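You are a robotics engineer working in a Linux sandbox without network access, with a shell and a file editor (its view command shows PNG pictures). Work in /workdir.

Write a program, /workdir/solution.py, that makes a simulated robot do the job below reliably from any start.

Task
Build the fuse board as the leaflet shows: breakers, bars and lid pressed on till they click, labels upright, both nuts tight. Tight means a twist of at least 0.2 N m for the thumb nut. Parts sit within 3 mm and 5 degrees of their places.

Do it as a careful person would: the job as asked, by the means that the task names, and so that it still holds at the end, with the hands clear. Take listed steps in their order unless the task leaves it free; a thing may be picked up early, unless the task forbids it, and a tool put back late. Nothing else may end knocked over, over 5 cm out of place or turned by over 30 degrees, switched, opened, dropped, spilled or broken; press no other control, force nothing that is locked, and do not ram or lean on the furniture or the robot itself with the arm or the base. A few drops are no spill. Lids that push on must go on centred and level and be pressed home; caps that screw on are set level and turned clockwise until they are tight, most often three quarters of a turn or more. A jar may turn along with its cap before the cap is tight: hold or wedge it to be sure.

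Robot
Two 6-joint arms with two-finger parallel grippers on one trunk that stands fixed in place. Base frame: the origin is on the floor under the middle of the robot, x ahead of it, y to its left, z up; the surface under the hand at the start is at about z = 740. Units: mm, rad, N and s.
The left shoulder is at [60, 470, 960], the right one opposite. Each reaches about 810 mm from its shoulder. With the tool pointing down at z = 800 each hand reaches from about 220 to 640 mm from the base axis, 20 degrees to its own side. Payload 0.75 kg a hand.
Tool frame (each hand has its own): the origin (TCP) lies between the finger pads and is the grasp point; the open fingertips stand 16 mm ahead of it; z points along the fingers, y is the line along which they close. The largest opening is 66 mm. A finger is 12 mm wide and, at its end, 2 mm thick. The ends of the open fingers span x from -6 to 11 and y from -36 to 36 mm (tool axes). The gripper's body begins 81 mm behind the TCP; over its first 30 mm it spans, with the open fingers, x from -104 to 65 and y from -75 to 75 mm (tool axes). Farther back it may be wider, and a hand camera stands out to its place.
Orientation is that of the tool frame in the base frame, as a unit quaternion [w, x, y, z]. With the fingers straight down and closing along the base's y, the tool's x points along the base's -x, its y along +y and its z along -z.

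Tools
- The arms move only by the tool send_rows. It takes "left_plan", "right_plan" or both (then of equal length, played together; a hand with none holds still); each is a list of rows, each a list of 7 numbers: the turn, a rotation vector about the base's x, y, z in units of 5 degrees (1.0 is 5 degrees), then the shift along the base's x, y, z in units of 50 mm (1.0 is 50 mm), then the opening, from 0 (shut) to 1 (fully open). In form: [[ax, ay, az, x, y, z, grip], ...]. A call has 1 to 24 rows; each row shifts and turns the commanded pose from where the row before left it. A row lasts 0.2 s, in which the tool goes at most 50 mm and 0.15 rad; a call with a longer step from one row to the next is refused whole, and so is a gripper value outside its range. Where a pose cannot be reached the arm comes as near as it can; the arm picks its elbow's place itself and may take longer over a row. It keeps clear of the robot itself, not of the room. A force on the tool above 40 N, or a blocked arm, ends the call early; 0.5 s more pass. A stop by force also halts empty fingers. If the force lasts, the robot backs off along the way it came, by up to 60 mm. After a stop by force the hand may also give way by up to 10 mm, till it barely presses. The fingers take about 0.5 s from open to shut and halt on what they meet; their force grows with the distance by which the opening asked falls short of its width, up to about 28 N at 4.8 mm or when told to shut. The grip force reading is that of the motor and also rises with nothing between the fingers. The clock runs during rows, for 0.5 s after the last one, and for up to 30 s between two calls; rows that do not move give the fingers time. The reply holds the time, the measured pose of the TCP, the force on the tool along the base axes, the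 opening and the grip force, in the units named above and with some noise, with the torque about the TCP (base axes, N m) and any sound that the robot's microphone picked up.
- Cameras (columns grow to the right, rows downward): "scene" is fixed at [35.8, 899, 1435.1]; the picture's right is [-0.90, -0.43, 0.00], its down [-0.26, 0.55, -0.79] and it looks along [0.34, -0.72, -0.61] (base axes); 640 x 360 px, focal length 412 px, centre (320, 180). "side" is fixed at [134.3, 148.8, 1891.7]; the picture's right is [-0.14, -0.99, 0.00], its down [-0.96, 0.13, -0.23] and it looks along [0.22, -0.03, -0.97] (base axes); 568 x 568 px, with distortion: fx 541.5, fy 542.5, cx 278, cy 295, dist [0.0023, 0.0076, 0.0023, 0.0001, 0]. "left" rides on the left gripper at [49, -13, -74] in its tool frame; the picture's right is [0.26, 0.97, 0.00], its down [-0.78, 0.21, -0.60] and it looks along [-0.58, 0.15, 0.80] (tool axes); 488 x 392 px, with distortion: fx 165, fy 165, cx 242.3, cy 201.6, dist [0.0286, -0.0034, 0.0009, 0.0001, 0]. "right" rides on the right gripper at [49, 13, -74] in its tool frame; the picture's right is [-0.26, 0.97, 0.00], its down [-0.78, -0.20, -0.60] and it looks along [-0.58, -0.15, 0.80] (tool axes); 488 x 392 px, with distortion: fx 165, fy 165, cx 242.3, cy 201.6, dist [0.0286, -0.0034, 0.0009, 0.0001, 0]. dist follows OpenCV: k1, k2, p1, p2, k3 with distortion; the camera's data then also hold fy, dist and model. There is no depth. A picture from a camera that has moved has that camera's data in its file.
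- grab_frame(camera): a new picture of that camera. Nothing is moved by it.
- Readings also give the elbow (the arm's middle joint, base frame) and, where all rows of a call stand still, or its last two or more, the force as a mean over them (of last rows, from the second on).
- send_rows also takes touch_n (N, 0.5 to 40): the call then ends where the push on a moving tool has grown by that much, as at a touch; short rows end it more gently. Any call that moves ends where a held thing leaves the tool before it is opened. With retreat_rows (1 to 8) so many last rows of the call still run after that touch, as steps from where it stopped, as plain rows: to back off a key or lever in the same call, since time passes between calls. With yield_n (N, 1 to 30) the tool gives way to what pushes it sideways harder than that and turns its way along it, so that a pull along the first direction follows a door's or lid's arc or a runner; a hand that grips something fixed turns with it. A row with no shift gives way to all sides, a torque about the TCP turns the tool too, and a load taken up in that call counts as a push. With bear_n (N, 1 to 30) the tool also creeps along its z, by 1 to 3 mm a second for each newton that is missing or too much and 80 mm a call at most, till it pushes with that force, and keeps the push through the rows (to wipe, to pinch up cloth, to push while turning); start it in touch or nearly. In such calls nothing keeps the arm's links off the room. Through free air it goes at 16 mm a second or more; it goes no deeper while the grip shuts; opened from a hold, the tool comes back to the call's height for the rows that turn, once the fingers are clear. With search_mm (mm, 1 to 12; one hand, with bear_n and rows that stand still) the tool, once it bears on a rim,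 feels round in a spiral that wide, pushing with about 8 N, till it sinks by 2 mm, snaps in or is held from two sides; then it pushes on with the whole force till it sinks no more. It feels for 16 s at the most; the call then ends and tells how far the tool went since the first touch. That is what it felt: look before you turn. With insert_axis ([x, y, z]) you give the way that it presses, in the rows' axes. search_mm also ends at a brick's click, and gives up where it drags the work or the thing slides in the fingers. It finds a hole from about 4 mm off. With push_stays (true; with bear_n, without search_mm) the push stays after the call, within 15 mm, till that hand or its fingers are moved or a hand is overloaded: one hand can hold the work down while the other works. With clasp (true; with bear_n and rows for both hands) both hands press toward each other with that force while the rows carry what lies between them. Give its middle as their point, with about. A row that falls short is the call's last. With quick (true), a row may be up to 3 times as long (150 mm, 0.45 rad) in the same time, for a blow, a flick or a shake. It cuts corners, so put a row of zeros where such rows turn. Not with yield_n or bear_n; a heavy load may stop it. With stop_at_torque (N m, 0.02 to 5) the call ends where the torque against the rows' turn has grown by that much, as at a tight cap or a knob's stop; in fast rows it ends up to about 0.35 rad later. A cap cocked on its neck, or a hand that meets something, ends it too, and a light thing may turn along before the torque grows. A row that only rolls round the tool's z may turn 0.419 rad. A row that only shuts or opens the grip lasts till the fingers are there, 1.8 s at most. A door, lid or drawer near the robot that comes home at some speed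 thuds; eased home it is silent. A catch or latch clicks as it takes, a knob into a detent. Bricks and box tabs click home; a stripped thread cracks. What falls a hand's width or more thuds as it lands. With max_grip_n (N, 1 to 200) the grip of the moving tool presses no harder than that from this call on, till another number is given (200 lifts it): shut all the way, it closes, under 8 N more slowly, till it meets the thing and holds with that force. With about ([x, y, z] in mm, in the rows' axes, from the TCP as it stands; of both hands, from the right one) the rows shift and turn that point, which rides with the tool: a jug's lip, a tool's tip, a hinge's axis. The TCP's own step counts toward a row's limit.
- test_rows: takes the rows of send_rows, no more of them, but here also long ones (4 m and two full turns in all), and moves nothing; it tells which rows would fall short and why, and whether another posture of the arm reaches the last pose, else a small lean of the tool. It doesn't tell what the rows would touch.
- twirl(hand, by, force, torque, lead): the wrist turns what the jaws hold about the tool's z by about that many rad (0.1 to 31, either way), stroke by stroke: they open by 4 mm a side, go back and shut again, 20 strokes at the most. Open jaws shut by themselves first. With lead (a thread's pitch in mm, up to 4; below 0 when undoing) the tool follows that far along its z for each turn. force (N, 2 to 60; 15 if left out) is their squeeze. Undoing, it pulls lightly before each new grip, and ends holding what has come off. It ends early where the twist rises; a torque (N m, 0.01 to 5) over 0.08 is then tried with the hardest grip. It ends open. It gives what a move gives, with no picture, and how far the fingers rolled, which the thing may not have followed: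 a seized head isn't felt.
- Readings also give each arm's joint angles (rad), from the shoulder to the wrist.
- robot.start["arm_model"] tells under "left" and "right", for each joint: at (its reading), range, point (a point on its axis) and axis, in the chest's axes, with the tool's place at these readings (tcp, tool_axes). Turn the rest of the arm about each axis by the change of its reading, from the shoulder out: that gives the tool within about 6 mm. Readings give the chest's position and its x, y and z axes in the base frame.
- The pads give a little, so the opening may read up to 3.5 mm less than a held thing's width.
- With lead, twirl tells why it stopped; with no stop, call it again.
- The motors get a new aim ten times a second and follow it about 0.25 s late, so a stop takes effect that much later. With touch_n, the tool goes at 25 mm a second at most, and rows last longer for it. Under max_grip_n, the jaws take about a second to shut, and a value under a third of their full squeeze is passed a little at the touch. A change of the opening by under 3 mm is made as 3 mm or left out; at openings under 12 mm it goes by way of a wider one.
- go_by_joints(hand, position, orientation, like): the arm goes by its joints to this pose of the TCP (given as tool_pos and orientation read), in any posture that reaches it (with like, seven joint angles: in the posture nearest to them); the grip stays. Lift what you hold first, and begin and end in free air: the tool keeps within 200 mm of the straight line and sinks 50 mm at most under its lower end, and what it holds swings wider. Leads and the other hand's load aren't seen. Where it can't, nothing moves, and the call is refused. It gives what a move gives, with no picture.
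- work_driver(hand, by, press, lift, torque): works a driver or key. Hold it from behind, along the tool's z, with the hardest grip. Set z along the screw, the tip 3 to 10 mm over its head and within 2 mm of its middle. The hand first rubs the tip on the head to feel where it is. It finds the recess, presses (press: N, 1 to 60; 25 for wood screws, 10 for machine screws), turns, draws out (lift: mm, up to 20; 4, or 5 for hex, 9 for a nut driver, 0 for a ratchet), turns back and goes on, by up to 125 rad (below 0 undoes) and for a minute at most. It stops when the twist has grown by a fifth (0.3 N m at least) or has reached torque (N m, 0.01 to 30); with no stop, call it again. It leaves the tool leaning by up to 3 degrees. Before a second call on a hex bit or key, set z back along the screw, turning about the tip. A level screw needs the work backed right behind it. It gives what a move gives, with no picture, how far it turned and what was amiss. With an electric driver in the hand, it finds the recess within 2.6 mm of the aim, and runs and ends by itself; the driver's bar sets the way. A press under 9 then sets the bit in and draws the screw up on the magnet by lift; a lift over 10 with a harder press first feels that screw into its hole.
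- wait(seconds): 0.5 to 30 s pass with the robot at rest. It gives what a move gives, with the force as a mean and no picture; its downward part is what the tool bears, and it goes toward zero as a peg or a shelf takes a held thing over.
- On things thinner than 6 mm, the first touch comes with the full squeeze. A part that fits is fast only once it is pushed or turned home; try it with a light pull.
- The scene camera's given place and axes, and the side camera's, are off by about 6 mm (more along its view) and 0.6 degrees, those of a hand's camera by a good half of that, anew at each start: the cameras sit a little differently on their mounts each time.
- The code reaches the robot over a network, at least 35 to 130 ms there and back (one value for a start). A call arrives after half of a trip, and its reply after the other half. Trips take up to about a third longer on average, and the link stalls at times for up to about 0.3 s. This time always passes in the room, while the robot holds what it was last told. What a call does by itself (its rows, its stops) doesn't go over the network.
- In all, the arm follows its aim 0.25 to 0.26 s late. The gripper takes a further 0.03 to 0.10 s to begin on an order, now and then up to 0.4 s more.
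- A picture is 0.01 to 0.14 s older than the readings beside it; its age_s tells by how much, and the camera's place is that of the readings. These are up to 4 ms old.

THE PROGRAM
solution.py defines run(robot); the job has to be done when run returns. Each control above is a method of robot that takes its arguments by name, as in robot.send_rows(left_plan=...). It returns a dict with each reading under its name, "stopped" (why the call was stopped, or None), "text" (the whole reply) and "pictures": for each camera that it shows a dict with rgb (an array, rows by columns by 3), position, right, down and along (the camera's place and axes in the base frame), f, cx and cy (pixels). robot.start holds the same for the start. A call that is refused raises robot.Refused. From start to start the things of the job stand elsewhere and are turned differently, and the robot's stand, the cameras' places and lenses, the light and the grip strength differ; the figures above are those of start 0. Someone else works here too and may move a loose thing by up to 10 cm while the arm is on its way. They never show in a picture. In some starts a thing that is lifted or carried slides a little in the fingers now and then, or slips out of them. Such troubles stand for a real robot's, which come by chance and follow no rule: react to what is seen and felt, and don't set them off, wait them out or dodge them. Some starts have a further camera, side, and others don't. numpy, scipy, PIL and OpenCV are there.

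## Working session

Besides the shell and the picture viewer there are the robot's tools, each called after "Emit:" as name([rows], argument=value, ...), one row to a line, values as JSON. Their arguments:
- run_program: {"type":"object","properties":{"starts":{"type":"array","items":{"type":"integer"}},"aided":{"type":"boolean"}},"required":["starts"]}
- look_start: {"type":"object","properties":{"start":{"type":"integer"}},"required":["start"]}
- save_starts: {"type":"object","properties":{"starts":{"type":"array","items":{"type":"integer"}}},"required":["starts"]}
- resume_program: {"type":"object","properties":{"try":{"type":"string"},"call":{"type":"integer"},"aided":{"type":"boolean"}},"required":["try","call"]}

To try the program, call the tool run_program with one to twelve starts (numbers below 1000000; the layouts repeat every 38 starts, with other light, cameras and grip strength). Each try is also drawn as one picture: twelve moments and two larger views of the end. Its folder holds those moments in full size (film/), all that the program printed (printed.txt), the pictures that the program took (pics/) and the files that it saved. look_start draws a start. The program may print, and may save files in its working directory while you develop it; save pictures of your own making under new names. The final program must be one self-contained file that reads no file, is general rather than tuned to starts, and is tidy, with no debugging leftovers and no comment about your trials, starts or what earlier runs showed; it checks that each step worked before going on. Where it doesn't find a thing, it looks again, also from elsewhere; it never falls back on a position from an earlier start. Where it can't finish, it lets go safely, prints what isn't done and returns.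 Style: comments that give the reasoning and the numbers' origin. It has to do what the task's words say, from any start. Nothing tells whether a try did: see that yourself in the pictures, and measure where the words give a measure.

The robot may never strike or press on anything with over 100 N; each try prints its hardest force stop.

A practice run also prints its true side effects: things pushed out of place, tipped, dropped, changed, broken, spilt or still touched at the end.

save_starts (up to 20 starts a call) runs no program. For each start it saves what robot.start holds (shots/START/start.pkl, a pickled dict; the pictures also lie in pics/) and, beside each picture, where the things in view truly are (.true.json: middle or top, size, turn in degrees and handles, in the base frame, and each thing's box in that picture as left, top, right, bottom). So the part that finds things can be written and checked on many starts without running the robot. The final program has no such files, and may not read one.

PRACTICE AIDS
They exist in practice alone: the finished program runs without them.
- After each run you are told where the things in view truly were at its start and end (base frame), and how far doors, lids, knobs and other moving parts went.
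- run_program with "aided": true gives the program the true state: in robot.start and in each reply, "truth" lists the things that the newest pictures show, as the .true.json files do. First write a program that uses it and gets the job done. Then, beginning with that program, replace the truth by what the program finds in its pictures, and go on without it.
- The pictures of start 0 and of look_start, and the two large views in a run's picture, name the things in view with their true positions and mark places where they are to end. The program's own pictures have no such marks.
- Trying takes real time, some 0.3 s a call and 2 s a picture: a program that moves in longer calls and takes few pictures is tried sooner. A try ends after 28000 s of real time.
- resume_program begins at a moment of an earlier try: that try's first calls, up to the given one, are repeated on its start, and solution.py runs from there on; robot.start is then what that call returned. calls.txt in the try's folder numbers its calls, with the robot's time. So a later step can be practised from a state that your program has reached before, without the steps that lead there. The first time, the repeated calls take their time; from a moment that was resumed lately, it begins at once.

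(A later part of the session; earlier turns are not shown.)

```bash
cd /workdir; cat src/60_plan.py; cat src/48_room.py; grep -n "PADS\|FINGERTIP\|^PLAY\|HOVER" src/10_base.py src/40_arm.py src/20_shape.py
```

```text
# ---------------------------------------------------------------- planning

BAR_HOLDS = ([(Y, 55.5, (x, 0, 22), abs(x) / 4) for x in (0, 2.5, -2.5)]
             + [(X, 14, (0, y, 21), 0.5 + abs(y) / 7) for y in (0, 20, -20)]
             + [(Z, 33.4, (x, 0, 16.7), 2) for x in (2.5, -2.5)])
# Where a part may be held: the line along which the jaws close, its width there, the middle of the pads, and a
# cost. Holds beside the middle keep the fingertips off the mat where a thin part lies flat.
HOLDS = {
    **{kind: [(X, 44.2, (0, y, 58.5), 0.6 * (y != 0)) for y in (0, 3 * slots, -3 * slots)]
       + [(Y, 18 * slots - 1.5, (0, 0, 56), 1)]
       + [(Z, 47.3, (x, y, 23.6), 3) for x in (33, -33) for y in (3 * slots, -3 * slots)] for kind, (slots, _) in MODULES.items()},
    'neutral': BAR_HOLDS, 'earth': BAR_HOLDS,
    'grommet': [(X, 12.6, (0, 0, z), 0) for z in (13.5, 9)]
    + [(axis, width, (x, 0, 11.2), 0.5) for axis, width in ((Y, 28.5), (Z, 22.4)) for x in (2.5, -2.5)],
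    'sleeve': [(X, 15.8, (0, y, z), abs(y) / 4) for y in (0, 2.5, -2.5) for z in (10, 30)] + [(Z, 39.8, (0, 0, 19.9), 4)],
    'nut': [(X, NUT_WIDTH, WHEEL, 0), (X, NUT_WIDTH, WHEEL - 3 * Z, 2), (Z, NUT_HEIGHT, (0, 0, NUT_HEIGHT / 2), 4)],
    # The comb's teeth leave room for a finger only at the ends of its spine, or between two of them.
    'comb': [(X, 9.8, (0, y, 24), 3) for y in (75.5, -75.5)] + [(Y, 7.2, (13, y, 25.2), 0) for y in (9, -9)]
    + [(Z, 23.8, (2, 0, 11.9), 2), (Z, 23.8, (-5.5, 0, 11.9), 6)],
    'cover': [(X, 8.4, (x, 0, 43), 0) for x in (FIN_X, -FIN_X)],
    'lid': [(X, 57.3, (0, y, 14), abs(y) / 10) for y in (0, 25, -25, 50, -50)],
    # The mat's friction acts about the trough's middle, so the mat hardly turns when it is dragged by that.
    'housing': [(X, 17.2, (TROUGH_X, y, z), abs(y) / 10 + z / 4) for y in range(-45, 46, 15) for z in (22, 27, 32)],
}
ROUND = 'sleeve', 'nut'
# The ways in which a part may be put down between two legs, if more than upright.
SET_DOWN = {'grommet': UPRIGHT + ON_END + ON_SIDE + ON_BACK, 'neutral': UPRIGHT + ON_END, 'earth': UPRIGHT + ON_END,
            'comb': UPRIGHT * 2 + ON_TEETH, **{kind: UPRIGHT * 3 + ON_SIDE[:1] for kind in ROUND},
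            **{kind: UPRIGHT + ON_SIDE for kind in MODULES}}
# A leg is one pick and one place. Costs are in the same units: risk and time, by judgement.
LEG_COST, CRAMP_COSTS = 8, np.array([np.inf, 7, 3, 1, 0])
HOVER, NUT_OPENING = 40, 36
# Square grasps are tried first, then those that are askew by these degrees as well.
SKEWS = (), (8, 15), (8, 15, 22, 28)
# A hand camera's line of sight to the pads, in the tool's frame.
SIGHT = unit(PADS - (49, 0, -74))
DOWN = np.diag([-1., 1, -1])
ATTITUDES = np.array([rot(spin(2, towards * DEG) @ X * lean * DEG) @ spin(2, yaw * DEG) @ DOWN
                      for lean in range(0, 64, 7) for towards in range(0, 360, 15) for yaw in range(0, 360, 30)])


def overturned(kind):
    """The turn that stands a part on its head in the same place."""
    middle = SHAPES[kind].middle
    return pose(p=middle) @ pose(rot(X * np.pi)) @ pose(p=-middle)


def spins(kind):
    """Turns of a round part, which make no difference to it. Half a turn will do: the jaws are alike."""
    return pose(spin(2, np.arange(0, 180, 15) * DEG if kind in ROUND else np.zeros(1)))


def ways_round(kind):
    """The ways round in which a part fits its seat. Labels, levers and the comb's teeth leave only one."""
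    return np.vstack([spins(kind)] + [[HALF_TURN]] * (kind in ('grommet', 'neutral', 'earth', 'blank', 'cover', 'lid')))


def nearest_alike(kind, T, other):
    """Of the poses in which a part is just as it is at T, the one that is least turned from another."""
    if kind not in ROUND:
        return min(T @ ways_round(kind), key=lambda T: norm(gap(T, other)[3:]))
    if kind == 'sleeve' and T[:3, 2] @ other[:3, 2] < 0:
        T = T @ overturned(kind)
    R = T[:3, :3].T @ other[:3, :3]
    return T @ pose(spin(2, np.arctan2(R[1, 0] - R[0, 1], R[0, 0] + R[1, 1])))


@functools.cache
def grasps_of(kind, skews):
    """The poses of the tool in a part's frame at which only the pads meet the part, with width and cost.
    Jaws that close askew by a few degrees still hold by friction, and each degree adds 3 mm to the reach."""
    found, angles, shape = [], np.arange(0, 360, 7.5) * DEG, SHAPES[kind]
    tilts = [(0, 1)] + list(itertools.product(np.outer(skews, (1, -1)).ravel(), (1, 2)))
    for (axis, width, point, cost), sense, (skew, about) in itertools.product(HOLDS[kind], (1, -1), tilts):
        across, tilt = np.roll(axis, 1), rot(np.roll(axis, about) * skew * DEG)
        R = tilt @ rot(np.outer(angles, axis)) @ np.c_[np.cross(sense * axis, across), sense * axis, across]
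        # The pads, 10 mm wide, meet the part's corners, or their edges meet its faces. Friction holds to 31 degrees.
        cornerwise, edgewise = np.ptp(shape.hull @ tilt @ axis), width / np.cos(skew * DEG) + 0.18 * abs(skew)
        if skew and edgewise < cornerwise and abs(skew) + np.arctan(10 / width) / DEG > 31:
            continue
        width = min(cornerwise, edgewise)
        poses = pose(R, point - R @ PADS)
        # Seen along its axis, a nut glares in the lamp and shows little of how far off it is.
        glare = 4 * (kind == 'nut') * (np.abs(R[:, 2] @ SIGHT) > 0.95)
        found += itertools.compress(zip(poses, itertools.repeat(width), cost + (skew / 7) ** 2 + glare),
                                    clear_of(shape, poses, width + PLAY) & (width < OPEN - 4))
    return tuple(np.array(column) for column in zip(*found))


# A hand takes a part, which lies at start, in a grasp and brings it to goal: its seat, if the leg is the last.
Leg = collections.namedtuple('Leg', 'cost hand part start grasp width goal last')


class Planner:
    """Weighs poses of the hands among all things but one part, and finds that part's way to its seat."""

    def __init__(self, scene, part=None):
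        self.scene, self.part, self.names = scene, part, list(scene.hands)
        self.room = Room([thing for thing in scene.things if thing is not part] + scene.hazards)

    def effort(self, T, widths, rise, pushing):
        """The cost for either hand of being at poses T, of coming there from rise mm above, and of pushing there."""
        slack, weak = np.stack([hand.tool.slack(T, rise) for hand in self.scene.hands.values()], 1)
        leeway, some = np.zeros(len(T), int), np.flatnonzero(slack.max(0) > 0)
        leeway[some] = self.room.leeway(T[some], np.minimum(np.broadcast_to(widths, len(T))[some] + PLAY, OPEN))
        # Best are fingers that point down, jaws that close level and a camera that looks down on the work.
        bearing = 6 * (1 + T[:, 2, 2]) + 6 * T[:, 2, 1] ** 2 + 2 * (1 + T[:, 2, :3] @ (-0.6, 0, 0.8))
        posture = 3 * np.exp(-np.abs(slack) / 0.08) + pushing * weak
        return np.where(slack > 0, bearing + CRAMP_COSTS[leeway] + posture, np.inf)

    def costs(self, poses, grasps, widths, rise=HOVER, pushing=0):
        """The effort by hand, pose of the part and grasp."""
        flat = poses.reshape(-1, 4, 4)
        down, skew = (flat[:, 2, :3] @ grasps[:, :3, k].T for k in (2, 1))
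        i, j = np.nonzero((down < -0.25) & (np.abs(skew) < 0.75))
        costs = np.full((2, len(flat), len(grasps)), np.inf, np.float32)
        costs[:, i, j] = self.effort(flat[i] @ grasps[j], widths[j], rise, pushing)
        return costs.reshape(2, *poses.shape[:-2], len(grasps))

    def spots(self, count):
        """Random poses of the part on bare mat, most of them where both arms reach, and the cost of each."""
        shape, tries = self.part.shape, 12 * count
        R = spin(2, dice.uniform(0, 7, tries)) @ dice.choice(SET_DOWN.get(self.part.kind, UPRIGHT), tries)
        shoulders = place(self.scene.base.T, SHOULDER * (1, 0, 1))
        middles = np.c_[dice.triangular(MAT[0][0], MAT[0][0], MAT[0][1], tries),
                        shoulders[1] + dice.laplace(0, 150, tries)]
        poses = pose(R, np.c_[middles - (R @ shape.middle)[:, :2], -(R @ shape.hull.T)[:, 2].min(1)])
        points = place(poses, np.vstack([shape.hull, shape.spots[::2]])) * (1, 1, 0)
        on_mat = (SHAPES['mat'].outside(points.reshape(-1, 3) - 4 * Z).reshape(tries, -1) < -3.9).all(1)
        some = np.flatnonzero(on_mat & (self.room.headroom(points, 0, 8) >= 0))[:count]
        return poses[some], 1.0 * (self.room.headroom(points[some], 0, 18) < 0)

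    def starts(self):
        """The part's pose, in all turns that are the same to it. One of them has a round part's x level."""
        T, kind = self.part.T, self.part.kind
        if kind not in ROUND:
            return T[None]
        T = T @ pose(spin(2, np.arctan2(-T[2, 0], T[2, 1])))
        return np.vstack([T @ spins(kind)] + [T @ overturned(kind) @ spins(kind)] * (kind == 'sleeve'))

    def grasps(self, skews):
        """The part's grasps with their widths, and their costs by hand: more for those like one that failed."""
        grasps, widths, charges = grasps_of(self.part.kind, skews)
        charges = np.tile(charges, (2, 1))
        for count, (name, failed) in enumerate(self.part.failed):
            charges[self.names.index(name)] += 3 * ((grasps[:, :3, :3] * failed[:3, :3]).sum((1, 2)) > 2.85)
            # From the third failure on, the line along which the jaws closed is blamed as well.
            charges += 6 * (count > 1) * (np.abs(grasps[:, :3, 1] @ failed[:3, 1]) > 0.85)
        return grasps, widths, charges

    def first_leg(self, seat, rise, pushing, skews, count=500):
        """The first leg of the cheapest way to a seat, by up to three places on the mat."""
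        kind, (grasps, widths, charges) = self.part.kind, self.grasps(skews)
        starts, seats = self.starts(), seat @ ways_round(kind)
        picking, seating = self.costs(starts, grasps, widths), self.costs(seats, grasps, widths, rise, pushing)
        # By hand and grasp: the cost of the rest of the way once the part is held so, and where it goes next.
        direct = seating.min(1)
        onward, via, opening = direct, None, picking.min(1) + charges + LEG_COST
        if (opening + direct).min() > opening.min() + direct.min() + LEG_COST + 2:
            spots, crowding = self.spots(count // 4 if kind in ROUND else count)
            spots = spots[:, None] @ spins(kind)
            there = self.costs(spots, grasps, widths)
            for _ in range(3 * (len(spots) > 0)):
                beyond = (there + (charges + LEG_COST + onward)[:, None, None]).min((0, 2, 3)) + crowding
                via = (there + beyond[:, None, None]).reshape(2, -1, len(grasps))
                onward = np.minimum(direct, via.min(1))
        h, g = np.unravel_index((opening + onward).argmin(), direct.shape)
        last = direct[h, g] <= onward[h, g]
        goal = seats[seating[h, :, g].argmin()] if last else spots.reshape(-1, 4, 4)[via[h, :, g].argmin()]
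        return Leg((opening + onward)[h, g], self.names[h], self.part, starts[picking[h, :, g].argmin()],
                   grasps[g], widths[g], goal, last)

    def any_spot(self, grasps, widths, so_far, shunned, height=0):
        """The best hand, grasp and spot for putting the part down, away from a point. so_far is by hand and grasp."""
        spots, crowding = self.spots(400)
        spots = shifted(spots, Z * height)
        crowding += np.maximum(130 - norm(place(spots, self.part.shape.middle) - shunned, axis=1), 0) / 5
        total = self.costs(spots, grasps, widths) + crowding[:, None] + so_far[:, None]
        if not np.isfinite(total).any():
            raise Trouble(f'there is no place to put the {self.part.kind} down')
        h, s, g = np.unravel_index(total.argmin(), total.shape)
        return h, g, spots[s]

    def leg_aside(self, shunned):
        grasps, widths, charges = self.grasps(SKEWS[1])
        starts = self.starts()
        picking = self.costs(starts, grasps, widths)
        h, g, spot = self.any_spot(grasps, widths, picking.min(1) + charges, shunned)
        return Leg(0, self.names[h], self.part, starts[picking[h, :, g].argmin()], grasps[g], widths[g], spot, False)

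    def can_hold(self, poses, rise):
        """Whether a hand can hold the part at one of some poses."""
        return np.isfinite(self.costs(poses, *self.grasps(SKEWS[-1])[:2], rise)).any()

    def haul(self, shift):
        """The cost, hand, grasp and width for dragging the part by a shift, or by as much of it as can be done.
        All round the part moves along with it."""
        grasps, widths, charges = grasps_of(self.part.kind, SKEWS[1])
        total, short = self.costs(self.part.T, grasps, widths, HOVER, 0.5) + charges, np.inf
        for way in np.linspace(12, max(norm(shift) - 10, 12), 5):
            ends = shifted(self.part.T @ grasps, way * unit(shift))
            slack = np.array([hand.tool.slack(ends, HOVER)[0] for hand in self.scene.hands.values()])
            short = np.where(slack > 0, norm(shift) - way, short)
        total = total + short / 2
        h, g = np.unravel_index(total.argmin(), total.shape)
        return total[h, g], self.names[h], grasps[g], widths[g]

    def pointing(self, point, tip, opening, charge, rise=0, pushing=0):
        """The best hand and pose for having the tool's point tip at a point. charge adds to the attitudes' costs."""
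        T = pose(ATTITUDES, point - ATTITUDES @ tip)
        total = self.effort(T, opening - PLAY, rise, pushing) + charge
        if not np.isfinite(total).any():
            raise Trouble(f'no hand reaches {np.round(point)}')
        h, k = np.unravel_index(total.argmin(), total.shape)
        return self.names[h], T[k]

    def strokes(self, seat):
        """The hand and the row of poses, clockwise about a nut's seat, that give the longest stroke. It is best to
        stand on the nut's axis and only roll; where that is out of reach, the hand leans and swings on a cone."""
        leans = np.array([0, 15, -15, 22, -22, 30, -30, 37, -37, 45, -45])
        R = spin(1, leans * DEG) @ DOWN
        grasps = pose(R, Z * 11.5 - R @ (PADS * Z))
        # Two laps, so that no stroke is cut in two where the angles begin anew.
        nuts = seat @ pose(spin(2, -np.arange(0, 720, 5) * DEG))
        costs = self.costs(nuts, grasps, np.full(len(grasps), NUT_OPENING - PLAY))
        best = 0, None, None
        for h, g in np.ndindex(2, len(grasps)):
            q = self.scene.hands[self.names[h]].tool.joints(nuts @ grasps[g])
            smooth = np.r_[True, np.abs(np.diff(q, axis=0)).max(1) < 0.3]
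            fine = np.r_[False, (costs[h, :, g] < 9) & smooth, False]
            for first, end in np.flatnonzero(np.diff(fine)).reshape(-1, 2):
                length = min(end - first, 34 if g else 56)
                worth = length / (4 + costs[h, first:end, g].mean())
                if worth > best[0] and length > 5:
                    first += (end - first - length) // 2
                    best = worth, self.names[h], nuts[first:first + length] @ grasps[g]
        if not best[0]:
            raise Trouble('no hand can turn the nut')
        return best[1:]


# ---------------------------------------------------------------- room for the hand

def gripper_balls():
    """Balls that fill the gripper: middle in the tool's frame, radius, and the finger (1, -1) that carries it."""
    finger = [(17, 14.5, -48, 11), (10, 16, -70, 12), (-10, 16, -70, 12)]
    for z in (15.5, 12, 8, 3, -3, -10, -18, -26, -35, -45, -55):
        back, front, inner, outer = (np.interp(-z, (-15.75, 35, 57), ends) for ends in
                                     ((-2.35, -20.7, -28.5), (7.55, 17.8, 18), (0, 5, 6.5), (1.4, 23.1, 24)))
        r = min(int((15.75 - z) / 12), 4)
        finger += [(x, y, z, r) for x in np.linspace(back + r, front - r, int((front - back) / (6 + 2 * r)) + 2)
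                   for y in (inner + r, outer - r)]
    rail = [(x, y, -96, 15) for x in (-10, 10) for y in range(-60, 61, 20)]
    camera = [ball for side in (1, -1) for ball in ((54, 14 * side, -82, 17), (32, 10 * side, -95, 15))]
    # Across from the camera a box of 42 x 42 x 23 mm stands out on a bracket, tilted by 25 degrees.
    body = [(-87.4 - 0.9 * a, y, -115 + 0.42 * a, 14) for a in (-13, 0, 13) for y in (-13, 0, 13)]
    body += [(-50, 0, -140, 20), (0, 0, -140, 38), (0, 0, -200, 45)]
    balls = np.array([(x, side * y, z, r, side) for x, y, z, r in finger for side in (1, -1)]
                     + [(*ball, 0) for ball in rail + camera + body], np.float32)
    return balls[:, :3], balls[:, 3].astype(np.int32), balls[:, 4]


BALLS, RADII, CARRIERS = gripper_balls()
# The jaws open by at least this much more than what they hold: twice the error of a move on either side.
PLAY = 6
# The room that a hand may have to spare, in steps.
SPARES = 0, 2, 4, 7


def balls_at(opening):
    return BALLS + np.multiply.outer(np.multiply.outer(opening, CARRIERS / 2), Y).astype(np.float32)


def clear_of(shape, poses, opening):
    """For hands at some poses in a shape's frame: whether they keep clear of it."""
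    points = place(poses, balls_at(min(opening, OPEN)))
    return (shape.outside(points.reshape(-1, 3)).reshape(len(poses), -1) > RADII + 0.3).all(1)


class Room(Relief):
    """A relief with copies in which all things have grown sideways by 0 to 60 mm."""

    def __init__(self, things):
        super().__init__(things)
        self.grown = np.empty((61, *self.map.shape), np.uint8)
        self.grown[0] = np.clip(self.map + 10.5, 0, 255)
        for k in range(60):
            # Crosses and squares by turns add up to an octagon.
            kernel = cv2.getStructuringElement(cv2.MORPH_RECT if k % 2 else cv2.MORPH_CROSS, (3, 3))
            self.grown[k + 1] = cv2.dilate(self.grown[k], kernel)

    def headroom(self, points, radii, spare):
        """How far the lowest of some balls is above whatever is under it or within spare mm of that."""
        return (points[..., 2] - radii + 10 - self.grown[(radii + spare, *self.cells(points))]).min(-1)

    def leeway(self, T, openings):
        """For hands at many poses: how many of the steps of spare room each has. None means that it collides."""
        steps = np.zeros(len(T), int)
        for first in range(0, len(T), 1000):
            some = np.arange(first, min(first + 1000, len(T)))
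            points = place(T[some].astype(np.float32), balls_at(openings[some]))
            for spare in SPARES:
                free = self.headroom(points, RADII, spare) > 0.3
                some, points = some[free], points[free]
                steps[some] += 1
        return steps
src/40_arm.py:11:PADS, FINGERTIP = np.array([2, 0, 10.]), np.array([2.6, 0, 15.75])
```

```bash
cd /workdir; for r in 019_start208 019_start215; do awk '/== lid/{f=1} f' runs/$r/out.txt | grep -v "take\|hold" | head -48 | cut -c1-170; echo; done; for r in runs/01[789]_*; do awk '/== lid/{f=1} /== slide/{f=0} f' $r/out.txt | grep -B1 -A0 "press\|snap" | grep "part" | sed -e 's/.*press \([0-9]*\) F.*part/P\1/' -e 's/.*line err.*part/L/' | sed 's/\]\[.*//' | tr '\n' ' ' | cut -c1-330; echo; done
```

```text
 730 == lid t 1326 wall 2399 wait 2256 pics 130
 730  pick lid left cost 10 at [-184.7  261.4   12.3] tilt 0 w 57 pad [ 0.  0. 14.] lean 23 > 22 to [-1.8  1.1 64.5] True
 733    look l fixed 0.68 hand [ 0.7 -0.4 -0.3] lid 34/49 moved [0.1 1.6 0. ][-0.   0.  -0.1] 
 734     line err [-1.2  0.7 -0.2] 
 735     line err [ 1.8 -1.2  2.2] 
 736     line err [0.1 0.  0.5] 
 739    look l fixed 0.79 hand [-0.1  0.9  0.6] lid 72/78 moved [-0.   1.1  0.8][ 0.1 -0.3  0.5]  part [-0.5  1.5 35. ][ 0.3 -0.2  0.9]
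 740     line err [-0.8  0.6 -1.2]  part [-0.9  0.7 13.9][ 0.1  0.3 -0. ]
 741    look l fixed 0.79 hand [-0.  -0.1 -0. ] lid 76/86 moved [ 0.  -0.4  0. ][ 0.  -0.2  0.1]  part [-0.9  0.2 13.9][0.1 0.1 0. ]
 742     line err [ 0.2  0.2 -1.4]  part [0.2 0.2 8.7][0.1 0.3 0. ]
 743     line err [ 1.9 -0.1  7. ]  part [ 2.1 -0.2  6. ][-0.4 -0.3  0.3]
 744     press 12 F [16.1, -10.2, 16.0] z 90.9  part [ 1.8 -0.1  6. ][-0.5 -0.3  0.4]
 745     press 20 F [13.6, -7.3, 18.2] z 90.9  part [1.3 0.3 6. ][-0.5 -0.1  0.6]
 746     press 28 F [15.0, -8.9, 21.6] z 88.7  part [0.3 1.3 3.7][-0.2  0.2  0.1]
 747    >> ['stopped in row 4 (left hand): the force on the tool passed its limit at 40 N (the readings are from after the stop); the commanded']
 748     line err [-0.9  1.4 -7.4]  part [-0.9  2.4 26.1][0.1 0.6 0.3]
 749     sync l [ 1.  -0.4  5.9]
 751    look l fixed 0.80 hand [0.1 0.2 0.1] lid 73/79 moved [0.2 0.7 0.4][-1.1 -0.1 -0.2]  part [-1.   1.3 33.8][-1.   0.1 -0.2]
 752     line err [-0.2  0.1  0.2]  part [-0.2  0.1 15.3][-0.3  0.   0.2]
 753    look l fixed 0.79 hand [-0.1 -0.2  0.1] lid 74/86 moved [-0.1 -0.5  0.2][-0.1 -0.2 -0. ]  part [-0.3 -0.4 15.5][-0.4 -0.1  0.1]
 754     line err [-1.   0.  -0.5]  part [-1.1 -0.   9.6][-0.1  0.3 -0. ]
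 755     line err [ 0.1 -0.2 -0.4]  part [ 0.1 -0.1  7.7][ 0.2 -0.1  0.1]
 756     line err [ 0.1 -1.1  3.6]  part [ 0.2 -1.2  2.6][ 0.1 -0.6  0.2]
 757     press 5 F [-6.4, 4.1, 4.8] z 87.4  part [-0.4 -0.9  2.7][-0.1 -0.4 -0.3]
 758    look l fixed 0.79 hand [ 0.1 -0.2  0.1] lid 76/90 moved [ 0.1  0.4 -0. ][-0.   0.4 -0. ]  part [-0.3 -0.6  2.7][-0.1  0.  -0.3]
 761     line err [-0.9  0.4 -0.6] 
 761   inserted False
 762    look l fixed 0.82 hand [ 0.1  0.6 -0. ] lid 103/120 moved [ 0.3 -0.7 -0.2][ 0.4  0.1 -0. ] 
 764    look l fixed 0.70 hand [ 0.1 -0.2  1. ] lid 2/30 moved [-0.2  1.5  1. ][-6.  -2.3 -2.1] 
 766     sync l [ 0.1 -0.  -0. ]
 767    look l fixed 0.66 hand [-0.9 -0.3 -0.8] lid 12/115 moved [ 2.2 -3.6 -2.7][-2.5 -1.4 -1.4] 
 767   lies_in False [142.8 -46.9 -65.4][-18.6  -1.3  -1.2]
 767   make_room
 767   revisit
 769    look l fixed 0.67 hand [ 0.3  0.6 -0.7] lid 13/92 moved [ 0.7 -1.1  4.3][ 3.2 -4.4 -1.9] 
 769 !! lid: the lid is not where it was
 769   recover
 769   make_room
 769   revisit
 771    look l fixed 0.74 hand [-0.1  0.3  0.4] lid 19/110 moved [-2.5  0.6  2.3][-1.4  0.6 -0.8] 
 771 !! lid: the lid is not where it was
 771   recover
 771   make_room
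 771   revisit
 773    look l fixed 0.56 hand [-0.6 -1.4 -1.1] lid 25/125 moved [-1.3  0.6  0.4][ 3.3 -0.3 -0.8] 
 773 !! lid: the lid is not where it was
 773   recover
 773   make_room

 778 == lid t 1350 wall 2527 wait 2372 pics 140
 778  pick lid left cost 9 at [-167.9  319.8   12.3] tilt 1 w 57 pad [ 0.  0. 14.] lean 22 > 22 to [-0.3  1.6 64.5] True
 781    look l fixed 0.58 hand [ 1.6  0.3 -0.2] lid 31/48 moved [ 0.1 -0.1 -0. ][-0.  0. -0.] 
 782     line err [0.1 0.1 1. ] 
 783     line err [-0.4 -0.5  0.9] 
 786    look l fixed 0.81 hand [-1.5 -0.6  1.3] lid 60/73 moved [-1.5 -1.   0.8][-0.4 -0.2  0.1]  part [-2.1 -0.6 35.7][-0.  -0.1  0.1]
 787     line err [-0.7 -0.3 -2.5]  part [-0.7 -0.3 12.6][-0.2 -0.1  0.2]
 788    look l fixed 0.82 hand [ 0.2  0.3 -0.2] lid 61/88 moved [ 0.2 -0.4 -0.2][0.3 0.3 0.1]  part [-0.5 -0.7 12.4][0.1 0.2 0.3]
 789     line err [ 0.4 -0.4  0.4]  part [ 0.5 -0.4 10.5][0.2 0.1 0.3]
 790     line err [ 1.3 -0.2  7. ]  part [ 1.4 -0.3  6.1][-0.1 -0.3  0.4]
 791     press 12 F [-2.8, 1.8, 11.6] z 90.0  part [-0.1  0.6  3.7][-0.1  0.3  0.3]
 792     press 20 F [-1.0, 0.7, 18.0] z 89.8  part [-0.2  0.8  3.5][-0.1  0.3  0.2]
 793     press 28 F [5.4, -3.6, 22.7] z 89.2  part [-0.2  1.1  2.9][-0.   0.2  0.2]
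 794    >> ['stopped in row 4 (left hand): the force on the tool passed its limit at 40 N (the readings are from after the stop); the commanded']
 795     line err [-1.   1.3 -7.7]  part [-1.8  2.5 25.3][0.4 0.9 0.6]
 796     sync l [ 1.7 -1.   8. ]
 798    look l fixed 0.82 hand [ 0.  -0.1 -0. ] lid 61/74 moved [ 0.1  0.8 -0.6][ 0.  -0.1  0.1]  part [-0.2  1.  35.8][-0.2  0.2  0.5]
 799     line err [-0.4  0.  -1.2]  part [-0.4  0.  13.9][0.  0.  0.1]
 800    look l fixed 0.82 hand [-0.2 -0.1 -0. ] lid 62/87 moved [-0.1 -1.8 -0.3][-0.2  0.2 -0. ]  part [-0.5 -1.8 13.7][-0.2  0.2  0.1]
 801     line err [-0.1  0.7 -0.7]  part [-0.1  0.7  9.4][-0.2  0.2 -0.1]
 802     line err [ 1.5 -0.7  6. ]  part [ 1.6 -0.7  5. ][-0.6 -0.1  0.2]
 803     press 5 F [1.2, 0.2, 6.0] z 91.9  part [ 0.9 -0.3  4.9][-0.6  0.2  0.6]
 804    look l fixed 0.81 hand [0.  0.2 0.2] lid 60/86 moved [0.  0.2 0.5][ 1.3  0.1 -0. ]  part [ 0.9 -0.2  5.4][0.6 0.3 0.6]
 805     line err [-1.   0.4 -1.5]  part [-0.5 -0.2 13.6][0.1 0.1 0.1]
 806    look l fixed 0.82 hand [-0.3 -0.1 -0.7] lid 56/87 moved [-0.3 -0.1 -1.1][ 0.3 -0.  -0. ]  part [-0.6 -0.3 12.5][0.3 0.1 0. ]
 807     line err [-0.5  0.5 -1.3]  part [-0.1 -0.1  8.8][-0.1  0.2  0. ]
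 808     line err [ 0.9 -0.2  5.1]  part [ 1.4 -0.9  4.2][-0.6  0.2  0.1]
 809     press 5 F [13.4, -6.7, 11.2] z 91.1  part [ 1.3 -0.9  4.2][-0.5 -0.   0.3]
 810    look l fixed 0.81 hand [-0.2  0.1  0.8] lid 55/84 moved [-0.1  0.3  1.1][ 1.4 -0.1 -0. ]  part [ 1.1 -0.5  5.4][ 0.9 -0.1  0.3]
 811     line err [ 0.1  1.  -2.8]  part [-0.5  2.  12.2][0.3 0.2 0.3]
 812    look l fixed 0.82 hand [ 0.2 -0.2 -0.3] lid 63/87 moved [0.1 0.2 0.6][-0.8  0.2 -0.1]  part [-0.3  2.2 12.8][-0.5  0.4  0.2]
 813     line err [-1.4  0.3 -1.2]  part [-2.   1.3  8.9][0.  0.4 0.3]
 814     line err [ 1.4 -0.8  1. ]  part [0.9 0.2 9.1][ 0.1 -0.3  0.1]
 815     line err [ 0.9 -0.6  7.1]  part [0.3 0.3 6.2][-0.4 -0.4  0. ]
 816     press 5 F [-9.7, 6.4, 5.4] z 91.3  part [-0.5  0.4  5.7][-0.3  0.1  0.5]
 817    look l fixed 0.81 hand [0.1 0.2 0.3] lid 65/85 moved [0.1 0.4 0.5][0.1 0.  0. ]  part [-0.5  0.7  6.2][-0.2  0.1  0.5]
 818     line err [-0.5  0.  -2.4]  part [-1.2 -1.  12.7][-0.1  0.4  0.1]
 819    look l fixed 0.83 hand [-0.1 -0.3 -0.4] lid 66/90 moved [-0.   1.3 -1.4][1.  0.  0.1]  part [-1.2  0.3 11.3][0.9 0.4 0.2]
 820     line err [-0.1 -0.1  1.1]  part [-0.7 -1.  11.2][ 0.1 -0.   0.1]
 821     line err [ 0.7 -0.3  3.1]  part [ 0.1 -1.4  2.2][-0.4 -0.3  0.3]
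 822     press 5 F [-3.8, 0.7, 5.2] z 87.6  part [-1.  -1.1  1.4][-0.3 -0.   0.3]
 823    look l fixed 0.80 hand [-0.2  0.   0.4] lid 58/86 moved [-0.1  1.2  0.4][ 0.8 -0.  -0.1]  part [-1.1  0.2  1.7][ 0.5 -0.1  0.2]
 826     line err [1.2 0.2 1.1] 
 826   inserted False
 827    look l fixed 0.86 hand [-0.1  0.1 -0.4] lid 101/120 moved [ 0.3 -0.4 -0. ][-0.1 -0.2 -0.1] 
 829    look l fixed 0.72 hand [ 0.5  0.6 -0.3] lid 54/121 moved [ 3.9 -0.9 -4.9][-0.7  4.1 -0.6] 
 831    look l fixed 0.74 hand [-0.3 -0.1  0.1] lid 34/97 moved [-0.  -0.1  0.1][-0.2 -0.1  0. ] 
 831   lies_in False [ 3.1 16.2 -2.7][-0.6  3.8 -0.5]





L [ 1.  -1.1  6.5 P12 [-0.9 -0.5  2.5 P20 [-0.6 -1.   1.6 

L [1.  0.2 2.2 P12 [0.2 0.9 1.5 P20 [-0.   1.1  1.  

L [ 1.7 -1.1  6.4 P12 [ 1.2 -1.   6.3 P20 [ 0.5 -0.4  6.5 P28 [0.1 0.  6.3 P36 [-1.7  1.7  1.1 

L [ 0.  -0.1  3.5 P12 [-0.1  0.7  1.7 

L [ 0.1 -0.6  6.5 P12 [-0.8 -0.2  6.5 P20 [-1.1 -0.1  6.2 P28 [-1.3  0.1  6.1 P36 [-1.5  0.1  6.  L [ 1.4 -1.7  6.7 P12 [ 1.1 -1.6  6.6 P20 [-0.3 -1.   6.4 P28 [-0.8 -0.7  6.3 P36 [-1.1 -0.6  6.2 L [1.8 0.2 6.6 P5 [1.5 0.3 6.5 L [-0.5  0.1  3.1 P5 [-0.3  0.1  3.1 




L [ 2.1 -0.2  6.  P12 [ 1.8 -0.1  6.  P20 [1.3 0.3 6.  P28 [0.3 1.3 3.7 L [ 0.2 -1.2  2.6 P5 [-0.4 -0.9  2.7 

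L [-0.3 -0.7  2.5 P12 [-0.4 -0.7  2.  P20 [-0.5 -1.2  0.9 

L [ 0.7 -1.7  7.7 P12 [ 0.1 -1.1  7.4 P20 [-1.2 -0.3  7.  P28 [-1.6  0.4  5.8 P36 [-2.1  0.7  5.1 L [0.9 0.2 2.6 P5 [0.8 0.7 1.4 

L [-0.2 -0.9  3.2 P12 [-0.1 -0.5  1.8 

L [0.5 0.3 1.7 P12 [0.6 0.2 1.3 P20 [0.1 0.5 0.6 

L [ 2.6 -1.2  6.  P12 [ 2.2 -1.1  6.2 P20 [ 0.4 -0.   5.5 P28 [-1.1  0.7  1.1 


L [ 1.4 -0.3  6.1 P12 [-0.1  0.6  3.7 P20 [-0.2  0.8  3.5 P28 [-0.2  1.1  2.9 L [ 1.6 -0.7  5.  P5 [ 0.9 -0.3  4.9 L [ 1.4 -0.9  4.2 P5 [ 1.3 -0.9  4.2 L [0.3 0.3 6.2 P5 [-0.5  0.4  5.7 L [ 0.1 -1.4  2.2 P5 [-1.  -1.1  1.4 
```

```bash
cd /workdir; cat dev/ed.py; grep -n "^def unit" -A4 src/10_base.py; grep -n "^def dot" -A3 src/10_base.py; grep -n "^def shifted" -A5 src/10_base.py; grep -n "PAINT\b" src/20_shape.py; sed -n 1,20p src/20_shape.py; grep -n "clicks" dev/*.py | head
```

```text
def sub(f,a,b):
    f='/workdir/src/'+f.replace('.py','')+'.py' if '/' not in f else f
    s=open(f).read(); assert s.count(a)==1,(f,a,s.count(a)); open(f,'w').write(s.replace(a,b))
def cut(f,a,b,new):
    f='/workdir/src/'+f.replace('.py','')+'.py' if '/' not in f else f
    s=open(f).read(); assert s.count(a)==1,(f,a,s.count(a));i=s.index(a);j=len(s) if b is None else s.index(b,i); open(f,'w').write(s[:i]+new+s[j:])
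63:def unit(v):
64-    return v / np.maximum(norm(v, axis=-1, keepdims=True), 1e-9)
65-
66-
67-def dot(a, b):
67:def dot(a, b):
68-    return np.einsum('...i,...i', a, b)
69-
70-
54:def shifted(T, shift):
55-    return pose(T[..., :3, :3], T[..., :3, 3] + shift)
56-
57-
58-def gap(A, B):
59-    """The step that nudges A into B."""
6:PAINT = {
13:COLOUR = {name: k for k, name in enumerate(PAINT)}
14:RGB = np.array(list(PAINT.values()), np.float32)
16:GLEAMS = np.where(np.isin(list(PAINT), ('brass', 'copper'))[:, None], (1, 0.55, 1.3, 1.65), 1)


# ---------------------------------------------------------------- shapes

# Colours (RGB) of faces that look up, in a picture whose colour cast has been taken out.
PAINT = {
    'none': (120, 120, 120), 'mat': (77, 107, 93), 'wood': (175, 145, 108), 'white': (205, 206, 208),
    'black': (42, 42, 41), 'red': (188, 60, 55), 'yellow': (235, 210, 68), 'orange': (208, 124, 58),
    'blue': (68, 108, 190), 'green': (72, 155, 92), 'grey': (140, 147, 157), 'copper': (180, 115, 66),
    'brass': (170, 136, 42), 'steel': (160, 162, 165), 'smoke': (81, 94, 84), 'hole': (14, 14, 14),
    'mirror': (130, 130, 60),
}
COLOUR = {name: k for k, name in enumerate(PAINT)}
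RGB = np.array(list(PAINT.values()), np.float32)
# Metal shows from dull to glaring, as it happens to face the lamp: so many times as bright as its paint.
GLEAMS = np.where(np.isin(list(PAINT), ('brass', 'copper'))[:, None], (1, 0.55, 1.3, 1.65), 1)
MOST_FACES = 14


def box(xs, ys, zs, colour, solid=True):
dev/mock.py:36:            floor=-8 if T is None else T[2,3]+(max(7.7-1.2*p.turn/6.28,0) if p.kind=='nut' else 3*(FITS[p.kind].clicks and not p.home))
dev/mock.py:46:            if pen>12 and FITS[p.kind].clicks and not p.home and s.seat_of(p) is not None: p.home=True;s.text='heard: snap';a.tool.q=a.tool.joints(shifted(a.tool.T,-Z*3))
```

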